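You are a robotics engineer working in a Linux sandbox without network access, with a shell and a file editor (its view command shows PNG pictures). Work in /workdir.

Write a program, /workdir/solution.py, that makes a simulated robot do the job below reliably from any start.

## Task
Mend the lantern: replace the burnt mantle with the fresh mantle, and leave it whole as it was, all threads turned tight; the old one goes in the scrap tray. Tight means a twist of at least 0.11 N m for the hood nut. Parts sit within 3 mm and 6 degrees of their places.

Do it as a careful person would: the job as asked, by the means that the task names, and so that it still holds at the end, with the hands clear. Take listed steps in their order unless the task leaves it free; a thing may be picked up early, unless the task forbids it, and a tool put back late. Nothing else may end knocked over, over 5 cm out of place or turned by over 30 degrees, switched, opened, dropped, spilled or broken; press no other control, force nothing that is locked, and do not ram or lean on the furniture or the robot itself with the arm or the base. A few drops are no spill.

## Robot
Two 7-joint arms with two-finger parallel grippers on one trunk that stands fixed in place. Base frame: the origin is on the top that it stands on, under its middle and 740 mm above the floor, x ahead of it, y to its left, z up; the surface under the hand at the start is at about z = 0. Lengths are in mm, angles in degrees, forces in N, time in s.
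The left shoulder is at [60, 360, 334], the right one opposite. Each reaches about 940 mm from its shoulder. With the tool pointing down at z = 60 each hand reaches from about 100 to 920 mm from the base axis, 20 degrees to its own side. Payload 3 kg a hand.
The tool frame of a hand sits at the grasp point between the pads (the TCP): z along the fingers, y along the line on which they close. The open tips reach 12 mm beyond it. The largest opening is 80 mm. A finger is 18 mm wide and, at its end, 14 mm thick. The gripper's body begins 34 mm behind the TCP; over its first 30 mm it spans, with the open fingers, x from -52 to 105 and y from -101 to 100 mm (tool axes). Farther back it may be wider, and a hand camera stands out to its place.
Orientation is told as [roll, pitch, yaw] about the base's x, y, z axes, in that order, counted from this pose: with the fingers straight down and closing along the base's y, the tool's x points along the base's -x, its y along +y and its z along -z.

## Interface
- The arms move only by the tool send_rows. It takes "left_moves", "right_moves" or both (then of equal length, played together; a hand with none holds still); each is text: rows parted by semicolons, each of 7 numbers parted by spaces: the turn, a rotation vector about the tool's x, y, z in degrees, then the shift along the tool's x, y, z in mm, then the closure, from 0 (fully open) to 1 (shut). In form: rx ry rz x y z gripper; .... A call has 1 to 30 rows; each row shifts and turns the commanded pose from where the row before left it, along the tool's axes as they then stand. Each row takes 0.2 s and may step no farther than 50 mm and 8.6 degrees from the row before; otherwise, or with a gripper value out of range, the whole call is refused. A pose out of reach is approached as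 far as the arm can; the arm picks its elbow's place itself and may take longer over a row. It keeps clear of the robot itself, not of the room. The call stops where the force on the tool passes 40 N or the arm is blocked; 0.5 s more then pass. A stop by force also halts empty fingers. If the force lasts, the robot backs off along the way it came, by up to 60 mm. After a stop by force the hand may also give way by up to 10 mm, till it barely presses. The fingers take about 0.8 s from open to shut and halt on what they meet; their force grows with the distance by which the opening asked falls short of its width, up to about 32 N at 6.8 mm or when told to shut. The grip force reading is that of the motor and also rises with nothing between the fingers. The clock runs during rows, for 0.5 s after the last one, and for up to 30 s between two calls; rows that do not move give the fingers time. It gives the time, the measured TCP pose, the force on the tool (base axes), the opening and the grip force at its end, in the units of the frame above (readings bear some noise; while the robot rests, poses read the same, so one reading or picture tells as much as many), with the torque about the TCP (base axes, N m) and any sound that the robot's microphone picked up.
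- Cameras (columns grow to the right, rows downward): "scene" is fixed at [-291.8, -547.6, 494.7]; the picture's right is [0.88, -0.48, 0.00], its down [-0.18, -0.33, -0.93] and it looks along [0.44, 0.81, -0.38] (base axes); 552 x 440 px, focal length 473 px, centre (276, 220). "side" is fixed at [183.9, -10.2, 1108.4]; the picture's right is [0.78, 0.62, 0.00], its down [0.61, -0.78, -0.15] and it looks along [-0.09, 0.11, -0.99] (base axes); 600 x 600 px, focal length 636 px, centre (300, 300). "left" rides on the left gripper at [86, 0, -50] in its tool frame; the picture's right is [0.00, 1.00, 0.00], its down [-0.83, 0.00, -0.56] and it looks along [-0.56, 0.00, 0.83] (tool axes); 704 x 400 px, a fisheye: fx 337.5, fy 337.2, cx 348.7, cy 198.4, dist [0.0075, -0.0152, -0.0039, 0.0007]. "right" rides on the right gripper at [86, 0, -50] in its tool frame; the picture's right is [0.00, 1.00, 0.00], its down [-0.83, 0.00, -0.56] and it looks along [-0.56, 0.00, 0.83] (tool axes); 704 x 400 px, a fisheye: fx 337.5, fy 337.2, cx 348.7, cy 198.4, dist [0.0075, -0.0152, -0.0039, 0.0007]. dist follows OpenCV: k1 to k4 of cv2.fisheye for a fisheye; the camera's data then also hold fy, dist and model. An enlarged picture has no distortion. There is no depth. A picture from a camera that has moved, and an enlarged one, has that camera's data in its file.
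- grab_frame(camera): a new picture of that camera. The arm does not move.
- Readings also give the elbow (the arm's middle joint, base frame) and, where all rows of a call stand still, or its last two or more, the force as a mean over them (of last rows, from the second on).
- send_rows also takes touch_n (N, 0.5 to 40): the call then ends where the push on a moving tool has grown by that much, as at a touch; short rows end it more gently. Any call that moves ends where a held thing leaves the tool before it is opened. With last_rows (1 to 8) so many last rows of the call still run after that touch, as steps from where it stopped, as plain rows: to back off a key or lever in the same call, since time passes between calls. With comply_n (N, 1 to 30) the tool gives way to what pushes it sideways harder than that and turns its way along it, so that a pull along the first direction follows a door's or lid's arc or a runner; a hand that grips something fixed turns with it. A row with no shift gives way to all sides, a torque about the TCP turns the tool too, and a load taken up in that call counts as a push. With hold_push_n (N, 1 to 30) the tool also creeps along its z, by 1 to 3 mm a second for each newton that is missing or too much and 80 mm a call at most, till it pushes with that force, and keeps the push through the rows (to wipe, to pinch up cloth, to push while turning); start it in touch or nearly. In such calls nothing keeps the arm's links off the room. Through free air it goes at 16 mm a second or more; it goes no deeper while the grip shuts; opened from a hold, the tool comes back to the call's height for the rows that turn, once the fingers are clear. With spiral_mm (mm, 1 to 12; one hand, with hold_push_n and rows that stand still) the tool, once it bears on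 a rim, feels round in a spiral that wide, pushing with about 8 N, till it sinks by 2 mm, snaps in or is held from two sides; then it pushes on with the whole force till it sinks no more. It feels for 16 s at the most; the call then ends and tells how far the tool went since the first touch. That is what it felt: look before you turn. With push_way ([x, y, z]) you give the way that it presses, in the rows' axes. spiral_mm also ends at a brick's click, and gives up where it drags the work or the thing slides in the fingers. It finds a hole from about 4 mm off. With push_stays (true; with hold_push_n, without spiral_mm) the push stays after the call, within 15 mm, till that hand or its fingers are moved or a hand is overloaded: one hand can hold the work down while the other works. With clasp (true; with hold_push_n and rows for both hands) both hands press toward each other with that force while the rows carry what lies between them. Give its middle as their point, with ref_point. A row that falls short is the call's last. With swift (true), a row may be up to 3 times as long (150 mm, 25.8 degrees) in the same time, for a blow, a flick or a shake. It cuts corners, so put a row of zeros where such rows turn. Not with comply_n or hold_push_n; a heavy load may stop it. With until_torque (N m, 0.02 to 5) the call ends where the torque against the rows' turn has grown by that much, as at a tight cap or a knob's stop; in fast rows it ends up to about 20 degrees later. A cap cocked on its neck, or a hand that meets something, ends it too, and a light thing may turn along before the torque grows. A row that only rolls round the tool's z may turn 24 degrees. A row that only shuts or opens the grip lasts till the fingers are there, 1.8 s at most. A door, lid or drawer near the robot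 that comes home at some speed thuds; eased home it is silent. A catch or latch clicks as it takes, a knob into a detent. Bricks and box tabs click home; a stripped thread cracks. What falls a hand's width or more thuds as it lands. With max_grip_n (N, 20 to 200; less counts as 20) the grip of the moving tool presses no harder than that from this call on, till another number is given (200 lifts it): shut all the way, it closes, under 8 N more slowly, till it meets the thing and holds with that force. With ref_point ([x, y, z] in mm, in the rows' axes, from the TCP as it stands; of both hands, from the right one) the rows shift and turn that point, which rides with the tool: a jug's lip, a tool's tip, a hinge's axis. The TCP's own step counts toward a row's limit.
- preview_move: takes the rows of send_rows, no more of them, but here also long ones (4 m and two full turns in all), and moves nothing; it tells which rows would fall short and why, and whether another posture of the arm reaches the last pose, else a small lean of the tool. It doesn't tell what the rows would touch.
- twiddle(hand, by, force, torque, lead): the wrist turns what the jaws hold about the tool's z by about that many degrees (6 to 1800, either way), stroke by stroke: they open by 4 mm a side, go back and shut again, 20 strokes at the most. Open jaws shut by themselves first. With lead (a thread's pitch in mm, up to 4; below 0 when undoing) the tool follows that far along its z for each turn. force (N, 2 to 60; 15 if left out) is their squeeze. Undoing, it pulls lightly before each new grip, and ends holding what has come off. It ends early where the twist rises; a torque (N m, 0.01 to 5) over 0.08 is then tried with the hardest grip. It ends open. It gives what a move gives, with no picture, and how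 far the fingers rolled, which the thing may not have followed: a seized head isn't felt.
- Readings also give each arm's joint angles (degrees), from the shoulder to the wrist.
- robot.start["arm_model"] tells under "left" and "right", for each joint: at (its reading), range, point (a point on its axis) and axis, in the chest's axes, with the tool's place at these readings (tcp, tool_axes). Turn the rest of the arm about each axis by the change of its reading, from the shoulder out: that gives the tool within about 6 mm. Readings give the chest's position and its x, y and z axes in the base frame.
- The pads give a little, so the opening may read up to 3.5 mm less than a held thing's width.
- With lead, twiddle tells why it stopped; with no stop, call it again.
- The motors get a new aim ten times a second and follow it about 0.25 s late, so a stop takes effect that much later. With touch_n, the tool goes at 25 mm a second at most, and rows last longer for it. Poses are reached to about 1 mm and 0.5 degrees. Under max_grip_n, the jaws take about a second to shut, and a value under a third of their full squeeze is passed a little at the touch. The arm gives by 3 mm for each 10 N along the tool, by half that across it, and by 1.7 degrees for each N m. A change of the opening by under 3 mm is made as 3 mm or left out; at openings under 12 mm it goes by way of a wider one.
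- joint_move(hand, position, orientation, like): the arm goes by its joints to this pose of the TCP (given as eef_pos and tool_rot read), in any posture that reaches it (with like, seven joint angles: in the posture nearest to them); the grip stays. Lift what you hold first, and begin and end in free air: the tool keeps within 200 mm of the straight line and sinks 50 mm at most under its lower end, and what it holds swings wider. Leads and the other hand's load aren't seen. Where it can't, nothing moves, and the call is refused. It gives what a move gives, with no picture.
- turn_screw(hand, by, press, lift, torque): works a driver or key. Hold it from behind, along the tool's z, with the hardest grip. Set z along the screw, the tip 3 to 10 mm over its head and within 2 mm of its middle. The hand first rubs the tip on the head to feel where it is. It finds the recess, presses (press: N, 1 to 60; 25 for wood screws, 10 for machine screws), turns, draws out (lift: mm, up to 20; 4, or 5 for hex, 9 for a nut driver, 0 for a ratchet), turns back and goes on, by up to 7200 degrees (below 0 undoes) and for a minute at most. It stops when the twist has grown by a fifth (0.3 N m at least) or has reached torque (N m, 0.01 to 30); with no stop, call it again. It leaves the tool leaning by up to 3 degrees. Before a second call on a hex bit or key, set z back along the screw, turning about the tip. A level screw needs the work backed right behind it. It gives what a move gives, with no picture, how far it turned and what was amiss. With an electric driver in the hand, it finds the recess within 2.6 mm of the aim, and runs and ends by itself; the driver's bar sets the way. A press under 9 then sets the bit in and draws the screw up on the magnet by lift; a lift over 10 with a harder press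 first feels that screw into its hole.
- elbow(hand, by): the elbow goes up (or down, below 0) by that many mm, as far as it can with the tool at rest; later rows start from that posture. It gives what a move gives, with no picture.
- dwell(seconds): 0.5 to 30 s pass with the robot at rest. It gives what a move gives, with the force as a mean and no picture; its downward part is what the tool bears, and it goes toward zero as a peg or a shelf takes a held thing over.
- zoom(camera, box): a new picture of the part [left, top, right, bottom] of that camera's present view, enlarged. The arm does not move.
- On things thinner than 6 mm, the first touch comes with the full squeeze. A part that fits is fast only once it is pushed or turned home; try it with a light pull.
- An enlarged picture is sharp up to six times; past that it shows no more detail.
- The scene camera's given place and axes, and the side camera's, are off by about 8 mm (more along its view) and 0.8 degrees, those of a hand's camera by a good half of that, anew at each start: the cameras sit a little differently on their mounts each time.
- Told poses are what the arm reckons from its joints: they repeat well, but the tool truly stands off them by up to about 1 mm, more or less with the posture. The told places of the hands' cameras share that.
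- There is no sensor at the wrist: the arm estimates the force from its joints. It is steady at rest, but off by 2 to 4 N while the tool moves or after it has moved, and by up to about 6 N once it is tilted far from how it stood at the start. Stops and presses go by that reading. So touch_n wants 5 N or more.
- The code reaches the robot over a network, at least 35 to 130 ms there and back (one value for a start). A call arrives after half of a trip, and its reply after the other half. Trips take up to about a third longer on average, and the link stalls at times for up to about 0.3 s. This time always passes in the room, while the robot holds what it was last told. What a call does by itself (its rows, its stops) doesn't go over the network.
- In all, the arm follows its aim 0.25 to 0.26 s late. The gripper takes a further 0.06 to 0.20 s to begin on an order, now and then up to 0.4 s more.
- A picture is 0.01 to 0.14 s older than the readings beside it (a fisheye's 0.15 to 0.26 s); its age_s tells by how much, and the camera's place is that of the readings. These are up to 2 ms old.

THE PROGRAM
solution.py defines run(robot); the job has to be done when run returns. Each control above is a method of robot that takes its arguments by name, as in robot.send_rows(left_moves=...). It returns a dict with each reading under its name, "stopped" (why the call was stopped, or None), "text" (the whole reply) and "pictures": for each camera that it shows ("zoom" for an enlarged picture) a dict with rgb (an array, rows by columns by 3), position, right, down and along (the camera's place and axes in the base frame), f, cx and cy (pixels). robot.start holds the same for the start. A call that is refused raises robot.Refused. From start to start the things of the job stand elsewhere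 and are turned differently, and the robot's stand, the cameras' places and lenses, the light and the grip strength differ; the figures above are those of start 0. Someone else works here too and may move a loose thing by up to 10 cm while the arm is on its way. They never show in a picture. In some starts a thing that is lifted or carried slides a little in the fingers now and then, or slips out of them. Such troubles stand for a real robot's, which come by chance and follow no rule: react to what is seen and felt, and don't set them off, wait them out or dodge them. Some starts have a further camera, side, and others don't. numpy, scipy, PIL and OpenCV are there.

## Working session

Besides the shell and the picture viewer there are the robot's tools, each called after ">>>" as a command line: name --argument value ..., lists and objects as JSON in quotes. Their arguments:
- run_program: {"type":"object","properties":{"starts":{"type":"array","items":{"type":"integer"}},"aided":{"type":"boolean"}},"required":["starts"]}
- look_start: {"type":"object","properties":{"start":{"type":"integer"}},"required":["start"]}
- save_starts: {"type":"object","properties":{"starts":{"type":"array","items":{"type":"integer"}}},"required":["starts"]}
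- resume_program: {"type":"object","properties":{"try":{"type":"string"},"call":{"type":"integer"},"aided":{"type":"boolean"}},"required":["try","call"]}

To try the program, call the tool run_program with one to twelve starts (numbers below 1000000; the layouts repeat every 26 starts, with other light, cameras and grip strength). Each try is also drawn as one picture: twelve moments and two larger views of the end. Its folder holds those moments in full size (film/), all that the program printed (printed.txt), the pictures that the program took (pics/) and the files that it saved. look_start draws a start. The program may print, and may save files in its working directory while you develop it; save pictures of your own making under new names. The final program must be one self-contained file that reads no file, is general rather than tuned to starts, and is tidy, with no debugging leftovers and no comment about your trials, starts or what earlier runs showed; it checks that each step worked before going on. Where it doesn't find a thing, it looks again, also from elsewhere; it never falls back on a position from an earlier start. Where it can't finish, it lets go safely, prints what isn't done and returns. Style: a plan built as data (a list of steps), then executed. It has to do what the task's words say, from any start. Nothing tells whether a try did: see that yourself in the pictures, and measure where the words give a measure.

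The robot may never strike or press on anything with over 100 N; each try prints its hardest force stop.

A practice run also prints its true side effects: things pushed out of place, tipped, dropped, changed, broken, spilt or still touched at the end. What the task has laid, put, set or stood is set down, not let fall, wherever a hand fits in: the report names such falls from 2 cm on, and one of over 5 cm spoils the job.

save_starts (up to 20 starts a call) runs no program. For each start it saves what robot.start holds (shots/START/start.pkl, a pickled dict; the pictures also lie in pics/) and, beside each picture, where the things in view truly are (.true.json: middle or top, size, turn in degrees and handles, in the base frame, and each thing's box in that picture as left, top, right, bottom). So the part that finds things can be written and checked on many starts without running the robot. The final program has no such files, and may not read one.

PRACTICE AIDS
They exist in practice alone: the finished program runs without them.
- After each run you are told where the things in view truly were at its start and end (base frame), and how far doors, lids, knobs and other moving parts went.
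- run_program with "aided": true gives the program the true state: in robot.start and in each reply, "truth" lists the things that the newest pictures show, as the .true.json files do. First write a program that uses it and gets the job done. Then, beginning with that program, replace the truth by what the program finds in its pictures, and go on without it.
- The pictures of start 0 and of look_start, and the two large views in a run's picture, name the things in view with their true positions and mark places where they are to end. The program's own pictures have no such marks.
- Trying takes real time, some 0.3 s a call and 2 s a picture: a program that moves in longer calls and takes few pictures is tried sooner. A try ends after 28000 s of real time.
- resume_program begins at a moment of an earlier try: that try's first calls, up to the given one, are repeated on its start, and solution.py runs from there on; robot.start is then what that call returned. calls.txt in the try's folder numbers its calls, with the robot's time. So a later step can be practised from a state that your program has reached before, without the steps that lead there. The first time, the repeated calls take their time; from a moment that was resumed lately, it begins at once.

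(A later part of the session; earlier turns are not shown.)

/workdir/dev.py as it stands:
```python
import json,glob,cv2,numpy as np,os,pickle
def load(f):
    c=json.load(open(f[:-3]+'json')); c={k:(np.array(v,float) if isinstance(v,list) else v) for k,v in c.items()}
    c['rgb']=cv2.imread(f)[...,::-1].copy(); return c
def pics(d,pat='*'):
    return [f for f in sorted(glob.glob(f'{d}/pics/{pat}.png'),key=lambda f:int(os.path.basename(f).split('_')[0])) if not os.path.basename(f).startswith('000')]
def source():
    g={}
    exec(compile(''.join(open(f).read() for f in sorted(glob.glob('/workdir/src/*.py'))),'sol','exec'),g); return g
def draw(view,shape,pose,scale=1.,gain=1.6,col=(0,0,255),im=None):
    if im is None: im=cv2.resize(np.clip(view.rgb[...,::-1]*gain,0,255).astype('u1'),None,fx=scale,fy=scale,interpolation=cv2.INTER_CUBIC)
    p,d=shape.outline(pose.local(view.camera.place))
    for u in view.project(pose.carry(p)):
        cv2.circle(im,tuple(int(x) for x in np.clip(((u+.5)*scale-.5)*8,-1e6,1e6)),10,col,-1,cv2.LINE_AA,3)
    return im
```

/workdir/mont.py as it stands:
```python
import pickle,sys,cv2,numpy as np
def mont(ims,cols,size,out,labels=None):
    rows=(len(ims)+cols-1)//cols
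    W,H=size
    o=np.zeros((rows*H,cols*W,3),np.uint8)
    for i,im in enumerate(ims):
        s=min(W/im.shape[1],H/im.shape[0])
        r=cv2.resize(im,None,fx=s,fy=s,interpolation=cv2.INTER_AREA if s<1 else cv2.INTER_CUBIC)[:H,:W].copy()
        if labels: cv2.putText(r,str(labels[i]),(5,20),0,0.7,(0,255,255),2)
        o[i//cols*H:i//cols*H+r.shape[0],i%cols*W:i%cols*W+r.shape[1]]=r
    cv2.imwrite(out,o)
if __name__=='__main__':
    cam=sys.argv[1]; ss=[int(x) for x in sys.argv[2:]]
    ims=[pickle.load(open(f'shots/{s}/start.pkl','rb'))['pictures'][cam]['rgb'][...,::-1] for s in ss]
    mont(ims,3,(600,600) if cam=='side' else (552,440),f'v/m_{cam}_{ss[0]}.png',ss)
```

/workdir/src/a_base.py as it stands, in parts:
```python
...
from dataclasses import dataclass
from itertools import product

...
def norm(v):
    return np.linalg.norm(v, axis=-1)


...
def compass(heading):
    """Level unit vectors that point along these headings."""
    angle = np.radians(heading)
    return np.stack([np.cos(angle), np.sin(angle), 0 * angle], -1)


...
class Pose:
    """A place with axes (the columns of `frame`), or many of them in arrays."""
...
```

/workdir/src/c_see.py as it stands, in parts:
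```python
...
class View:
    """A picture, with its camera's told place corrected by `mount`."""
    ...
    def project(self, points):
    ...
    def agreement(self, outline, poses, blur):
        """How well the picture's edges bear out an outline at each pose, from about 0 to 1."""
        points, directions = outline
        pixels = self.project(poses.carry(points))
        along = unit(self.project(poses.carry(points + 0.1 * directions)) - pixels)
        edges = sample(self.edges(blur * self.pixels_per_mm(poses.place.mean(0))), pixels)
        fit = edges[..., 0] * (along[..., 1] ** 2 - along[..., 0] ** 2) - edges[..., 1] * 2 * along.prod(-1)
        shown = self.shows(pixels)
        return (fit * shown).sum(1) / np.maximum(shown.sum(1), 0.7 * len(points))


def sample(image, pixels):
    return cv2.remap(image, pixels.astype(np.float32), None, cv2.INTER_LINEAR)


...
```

View /workdir/v/a.png

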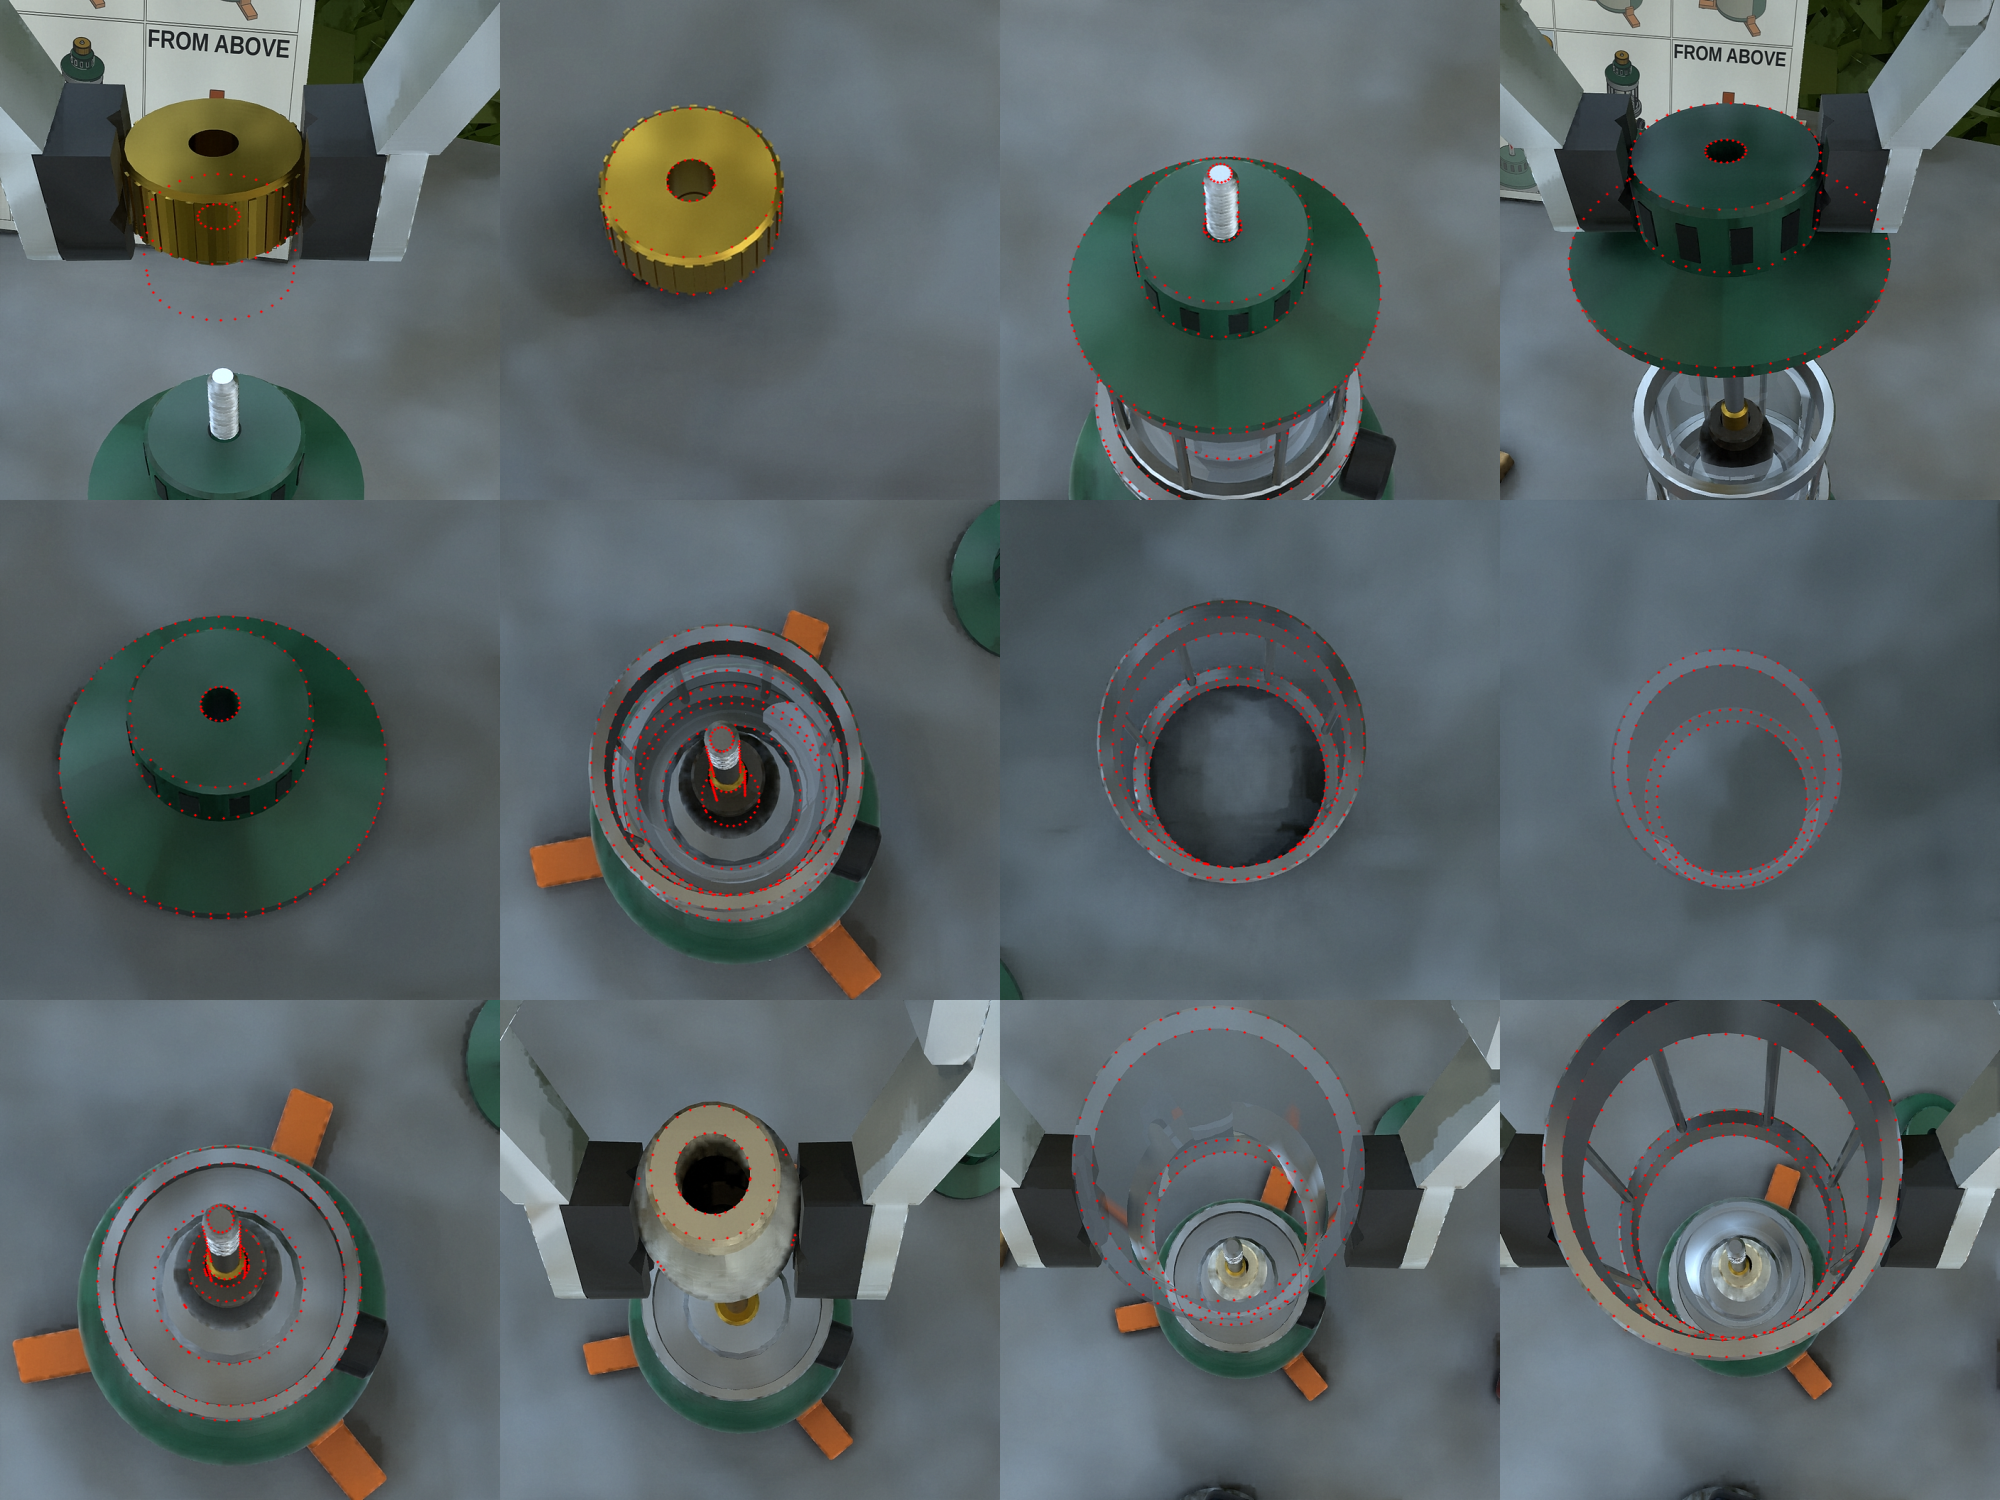

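```bash
cd /workdir; python3 - <<'E'
s=open('src/c_see.py').read()
s=s.replace('''def sample(image, pixels):''','''    @cached_property
    def table(self):
        """Which pixels show the bare table: the big smooth grey regions above the fingers."""
        light = np.log(cv2.GaussianBlur(self.rgb, (0, 0), 1.5) + 8)
        tint = light - light.mean(2, keepdims=True)
        slope = np.hypot(*(cv2.Sobel(light, cv2.CV_32F, *order) / 8 for order in ((1, 0), (0, 1)))).max(2)
        plain = (slope < 0.016) & (norm(tint) < 0.2)
        plain[int(0.68 * len(plain)):] = False
        labels, _ = ndimage.label(ndimage.binary_opening(plain, np.ones((5, 5))))
        areas = np.bincount(labels.ravel())
        areas[0] = 0
        return ndimage.binary_dilation((areas > 0.3 * areas.max())[labels], iterations=3)

    @cached_property
    def colours(self):
        """Redness, blueness and brightness of each pixel against the table's grey, as logarithms."""
        light = np.log(cv2.GaussianBlur(self.rgb, (0, 0), 1.0) + 8)
        red, green, blue = np.moveaxis(light - np.median(light[self.table], 0), 2, 0)
        return np.dstack([red - green, blue - green, (red + green + blue) / 3])


def sample(image, pixels):''').replace('''(fit * shown).sum(1) / np.maximum(shown.sum(1), 0.7 * len(points))


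    @cached''','''(fit * shown).sum(1) / np.maximum(shown.sum(1), 0.7 * len(points))

    @cached''')
open('src/c_see.py','w').write(s)
s=open('src/a_base.py').read()
s=s.replace('from itertools','from functools import cached_property\nfrom itertools')
open('src/a_base.py','w').write(s)
E
cat > t3.py <<'E'
from dev import *
from mont import mont
globals().update(source())
I=Pose(np.zeros(3),np.eye(3))
ims=[];C={}
for d in sorted(glob.glob('runs/018*')):
    T=json.load(open(d+'/truth.json'))
    for i,f in enumerate(pics(d)):
        v=View(load(f),I); im=np.clip(v.rgb[...,::-1]*1.4,0,255).astype('u1'); im[v.table]=im[v.table]*[1.3,0.6,0.6]
        if (i==1 and len(ims)<12) or (i==0 and d[-1] in '49') or (i==2 and d[-1] in '4') : ims.append(im)
        if i not in(0,3): continue
        for n,k,dz,r in(('fresh mantle','fresh mantle',10,10),('tray','scrap tray inside',0,25),('block','mantle block',0,20),('nut','hood nut',7,8),('hood','lantern hood',-5,28)):
            if k not in T: continue
            p=np.array(T[k].get('centre') or T[k]['top'])+[0,0,dz]
            px=v.project(p+r*compass(np.arange(0,360,10.)))
            c=sample(v.colours,px[None])[0]; C.setdefault(n,[]).append(c[np.argsort(-c[:,2])[:12]].mean(0) if 'mantle' in n else np.median(c,0))
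for n,c in C.items(): c=np.array(c); print(n,len(c),np.median(c,0).round(2),c.min(0).round(2),c.max(0).round(2))
mont(ims,3,(634,360),'v/a.png')
E
python3 t3.py
```

```text
fresh mantle 24 [ 0.07 -0.13  0.2 ] [ 0.01 -0.19  0.04] [ 0.11 -0.03  0.36]
tray 24 [ 0.82 -0.13 -0.58] [ 0.72 -0.16 -0.66] [ 0.86 -0.1  -0.53]
nut 24 [ 0.3  -0.99 -0.26] [ 0.05 -1.14 -0.41] [ 0.35 -0.23 -0.01]
hood 24 [-0.26 -0.18 -0.51] [-0.34 -0.23 -0.58] [-0.14 -0.09 -0.25]
block 6 [ 0.23 -0.36 -0.01] [ 0.2  -0.39 -0.05] [ 0.25 -0.31  0.23]
```

View /workdir/v/a.png

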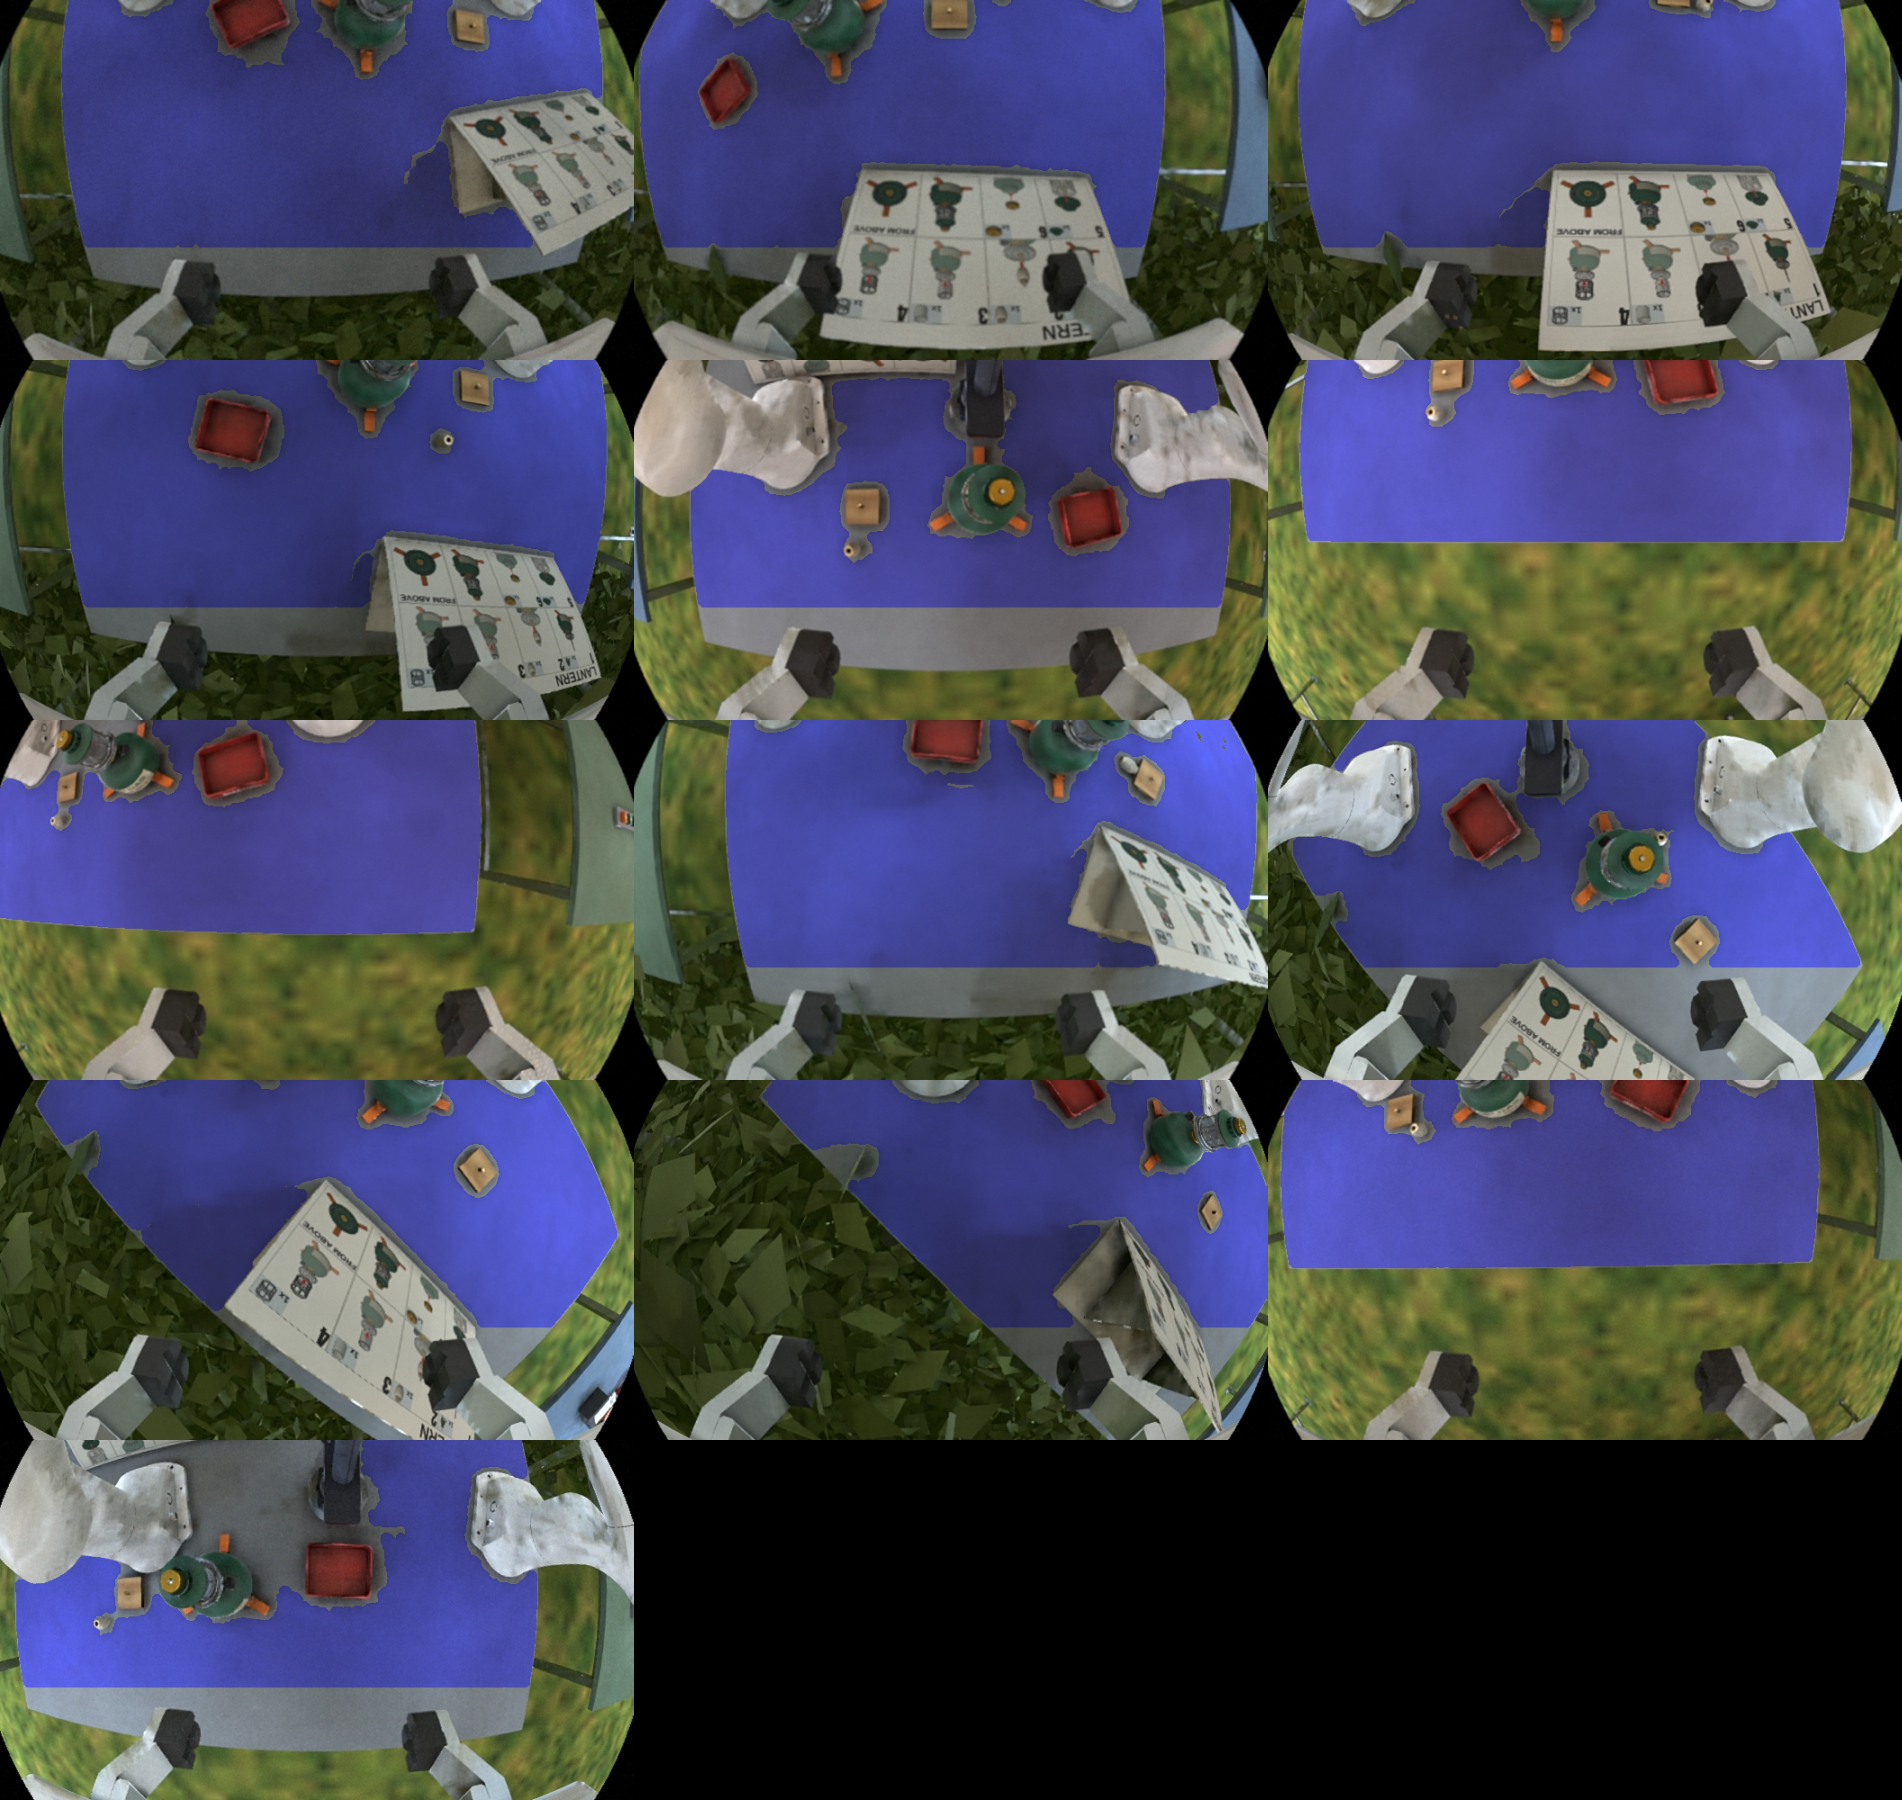

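```bash
cd /workdir; ls; ls runs | tail -30; cat src/a_base.py src/b_arm.py
```

```text
dev.py
e.py
lib0.py
log.sh
mont.py
pics
runs
shots
show.py
solution.py
src
start0
summ.py
t1.py
t2.py
t3.py
v
003_start11
005_start1
006_start1
007_start1
008_start1
009_start1
010_start1
011_start1
012_start1
013_start1
014_start1
015_start1
016_start1
017_start1
018_start0
018_start10
018_start12
018_start13
018_start14
018_start2
018_start4
018_start5
018_start6
018_start7
018_start8
018_start9
"""Mend the lantern: swap the burnt mantle for the fresh one and rebuild the lantern.

PLAN, at the end of the file, lists the steps. Everything is found with the hand cameras, by
matching the outlines of the known shapes. Arm and grasp are chosen by simulating the moves
against what was seen. Lengths are in mm and angles in degrees, in the base frame.
"""
from dataclasses import dataclass
from functools import cached_property
from itertools import product

import cv2
import numpy as np
from scipy import ndimage, optimize
from scipy.spatial.transform import Rotation


class Setback(Exception):
    """A step did not work out; it may be tried again after a new look."""


# ---------------------------------------------------------------------------- geometry

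UP = np.array([0.0, 0.0, 1.0])
FINGERS_DOWN = np.diag([-1.0, 1.0, -1.0])


def norm(v):
    return np.linalg.norm(v, axis=-1)


def unit(v):
    return v / np.maximum(norm(v), 1e-9)[..., None]


def turn(vector):
    """Rotation matrices of rotation vectors."""
    return Rotation.from_rotvec(vector, degrees=True).as_matrix()


def turn_vector(matrix):
    return Rotation.from_matrix(matrix).as_rotvec(degrees=True)


def apply(matrix, vector):
    return np.einsum("...ij,...j->...i", matrix, vector)


def inverse(matrix):
    return np.swapaxes(matrix, -1, -2)


def compass(heading):
    """Level unit vectors that point along these headings."""
    angle = np.radians(heading)
    return np.stack([np.cos(angle), np.sin(angle), 0 * angle], -1)


def heading_of(vector):
    return np.degrees(np.arctan2(vector[..., 1], vector[..., 0]))


def tool_frame(heading, tilt):
    """Tool axes with the camera's side facing `heading` and the fingers leaning that way by `tilt`."""
    about_z = turn(np.multiply.outer(np.asarray(heading) - 180.0, UP))
    return about_z @ turn(np.multiply.outer(tilt, [0.0, 1.0, 0.0])) @ FINGERS_DOWN


def facing(frame):
    """The heading of tool axes."""
    return heading_of(frame[..., 1]) + 90


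def grid(*axes):
    """All combinations of the values, one to a row."""
    return np.array(list(product(*axes)), float)


@dataclass
class Pose:
    """A place with axes (the columns of `frame`), or many of them in arrays."""
    place: np.ndarray
    frame: np.ndarray

    def __matmul__(self, inner):
        return Pose(self.place + apply(self.frame, inner.place), self.frame @ inner.frame)

    def __getitem__(self, index):
        return Pose(self.place[index], self.frame[index])

    def undone(self):
        return Pose(-apply(inverse(self.frame), self.place), inverse(self.frame))

    def shifted(self, by):
        return Pose(self.place + by, self.frame)

    def local(self, points):
        return (points - self.place) @ self.frame

    def carry(self, points):
        """Where points, given in these axes, are in the base frame."""
        return self.place[..., None, :] + points @ inverse(self.frame)

    def towards(self, other, share):
        spin = turn(turn_vector(other.frame @ inverse(self.frame)) * share)
        return Pose(self.place + (other.place - self.place) * share, spin @ self.frame)

    @property
    def axis(self):
        return self.frame[..., 2]


def upright(place, heading=0.0):
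    return Pose(np.array(place, float), turn(heading * UP))


# ---------------------------------------------------------------------------- the arms

SIDES = {"left": 1, "right": -1}
REST = np.array([-35.0, -40, 0, 135, 0, 85, -35])    # a posture high up and off to the side
HAND_BOXES = [((-19, 19), (-101, 101), (-60, -34)),   # x, y and z spans in the tool frame
              ((-31, 31), (-100, 100), (-140, -58)),
              ((-54, -31), (-30, 30), (-75, -39)),
              ((28, 80), (-22, 22), (-95, -66)),
              ((72, 110), (-22, 22), (-78, -44))]


def box_points(boxes, spacing):
    """Points on the faces of boxes."""
    found = []
    for spans in boxes:
        points = grid(*[np.linspace(a, b, int(np.ceil((b - a) / spacing)) + 1) for a, b in spans])
        found.append(points[np.isclose(points[:, :, None], spans).any((1, 2))])
    return np.concatenate(found)


HAND_POINTS = box_points(HAND_BOXES, 28)


def finger_points(opening):
    inner = opening / 2
    one = box_points([((-9, 9), (inner, inner + 14), (-6, 12)), ((-10, 10), (inner, inner + 24), (-34, -16))], 12)
    return np.concatenate([one, one * [1, -1, 1]])


class Arm:
    """Kinematics of one arm for many postures at once, with its links as balls."""

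    def __init__(self, start, name):
        model, chest = start["arm_model"][name], np.array(start["chest position"])
        self.name = name
        self.zero = np.array(model["at"], float)
        self.low, self.high = np.array(model["range"], float).T
        self.points = np.array(model["point"]) + chest
        self.axes = unit(np.array(model["axis"], float))
        self.tcp = np.array(model["tcp"]) + chest
        self.frame = Rotation.from_matrix(np.array(model["tool_axes"]).T).as_matrix()
        self.base = self.points[0] * [1, 1, 0]
        _, shoulder, upper, elbow, wrist, _, flange = self.points
        a = self.axes
        forearm = unit(a[4] * np.dot(a[4], wrist - elbow))
        balls = [(1, shoulder + s * a[1], 62) for s in (-70, 0, 70)]
        balls += [(2, shoulder + s * (upper - shoulder), 62) for s in (0.35, 0.6, 0.85)]
        balls += [(3, elbow + s * a[3], 60) for s in (-50, 50)]
        balls += [(4, wrist - s * forearm, 60) for s in (330, 270, 210)]
        balls += [(4, wrist - s * forearm + 70 * a[5], 42) for s in (160, 110, 60)]
        balls += [(4, wrist + s * a[5], 54) for s in (0, 70)]
        balls += [(5, flange - s * self.frame[:, 2], 52) for s in (50, 95, 135)]
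        self.ball_link, self.ball_centre, self.ball_size = (np.array(column) for column in zip(*balls))

    def links(self, postures):
        """How each link is turned and shifted from where the model has it."""
        spin, shift = np.eye(3), np.zeros(3)
        spins, shifts = [], []
        for point, axis, angle in zip(self.points, self.axes, (postures - self.zero).T):
            step = turn(np.outer(angle, axis))
            shift = shift + apply(spin, point - step @ point)
            spin = spin @ step
            spins.append(spin)
            shifts.append(shift)
        return np.stack(spins, 1), np.stack(shifts, 1)

    def tool(self, postures):
        spins, shifts = self.links(postures)
        return spins[:, 6] @ self.tcp + shifts[:, 6], spins[:, 6] @ self.frame

    def balls(self, postures):
        spins, shifts = self.links(postures)
        return apply(spins[:, self.ball_link], self.ball_centre) + shifts[:, self.ball_link]

    def follow(self, postures, places, frames, rounds=5):
        """Least joint motion to the tool poses; gives the postures and which of them got there."""
        for _ in range(rounds):
            spins, shifts = self.links(postures)
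            tcp = spins[:, 6] @ self.tcp + shifts[:, 6]
            miss = np.c_[(places - tcp) / 300, np.radians(turn_vector(frames @ inverse(spins[:, 6] @ self.frame)))]
            axes = apply(spins, self.axes)
            arms = tcp[:, None] - apply(spins, self.points) - shifts
            jacobian = np.concatenate([np.cross(axes, arms) / 300, axes], 2)
            step = apply(jacobian, np.linalg.solve(inverse(jacobian) @ jacobian + 1e-3 * np.eye(6), miss[..., None])[..., 0])
            step /= np.maximum(1, np.abs(step).max(1) / 0.4)[:, None]
            postures = np.clip(postures + np.degrees(step), self.low, self.high)
        return postures, norm(miss) < 0.004

    def reach(self, places, frames):
        """Several postures for each tool pose; gives them and the pose that each belongs to."""
        seeds = grid(range(len(places)), (-50, -20, 0, 20, 50), (-130, 40))
        index = seeds[:, 0].astype(int)
        postures = np.tile([0.0, -10, 0, 125, 0, 60, 0], (len(seeds), 1))
        postures[:, 0] = heading_of(places[index] - self.base) * self.axes[0, 2] - seeds[:, 1]
        postures[:, 2], postures[:, 6] = seeds[:, 1], seeds[:, 2]
        postures, there = self.follow(postures, places[index], frames[index], 24)
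        return postures[there], index[there]

    def slack(self, postures):
        """Degrees left to the nearest joint limit; a stretched elbow counts as a limit."""
        to_limit = np.minimum(postures - self.low, self.high - postures).min(1)
        return np.minimum(to_limit, postures[:, 3] - 38)
```

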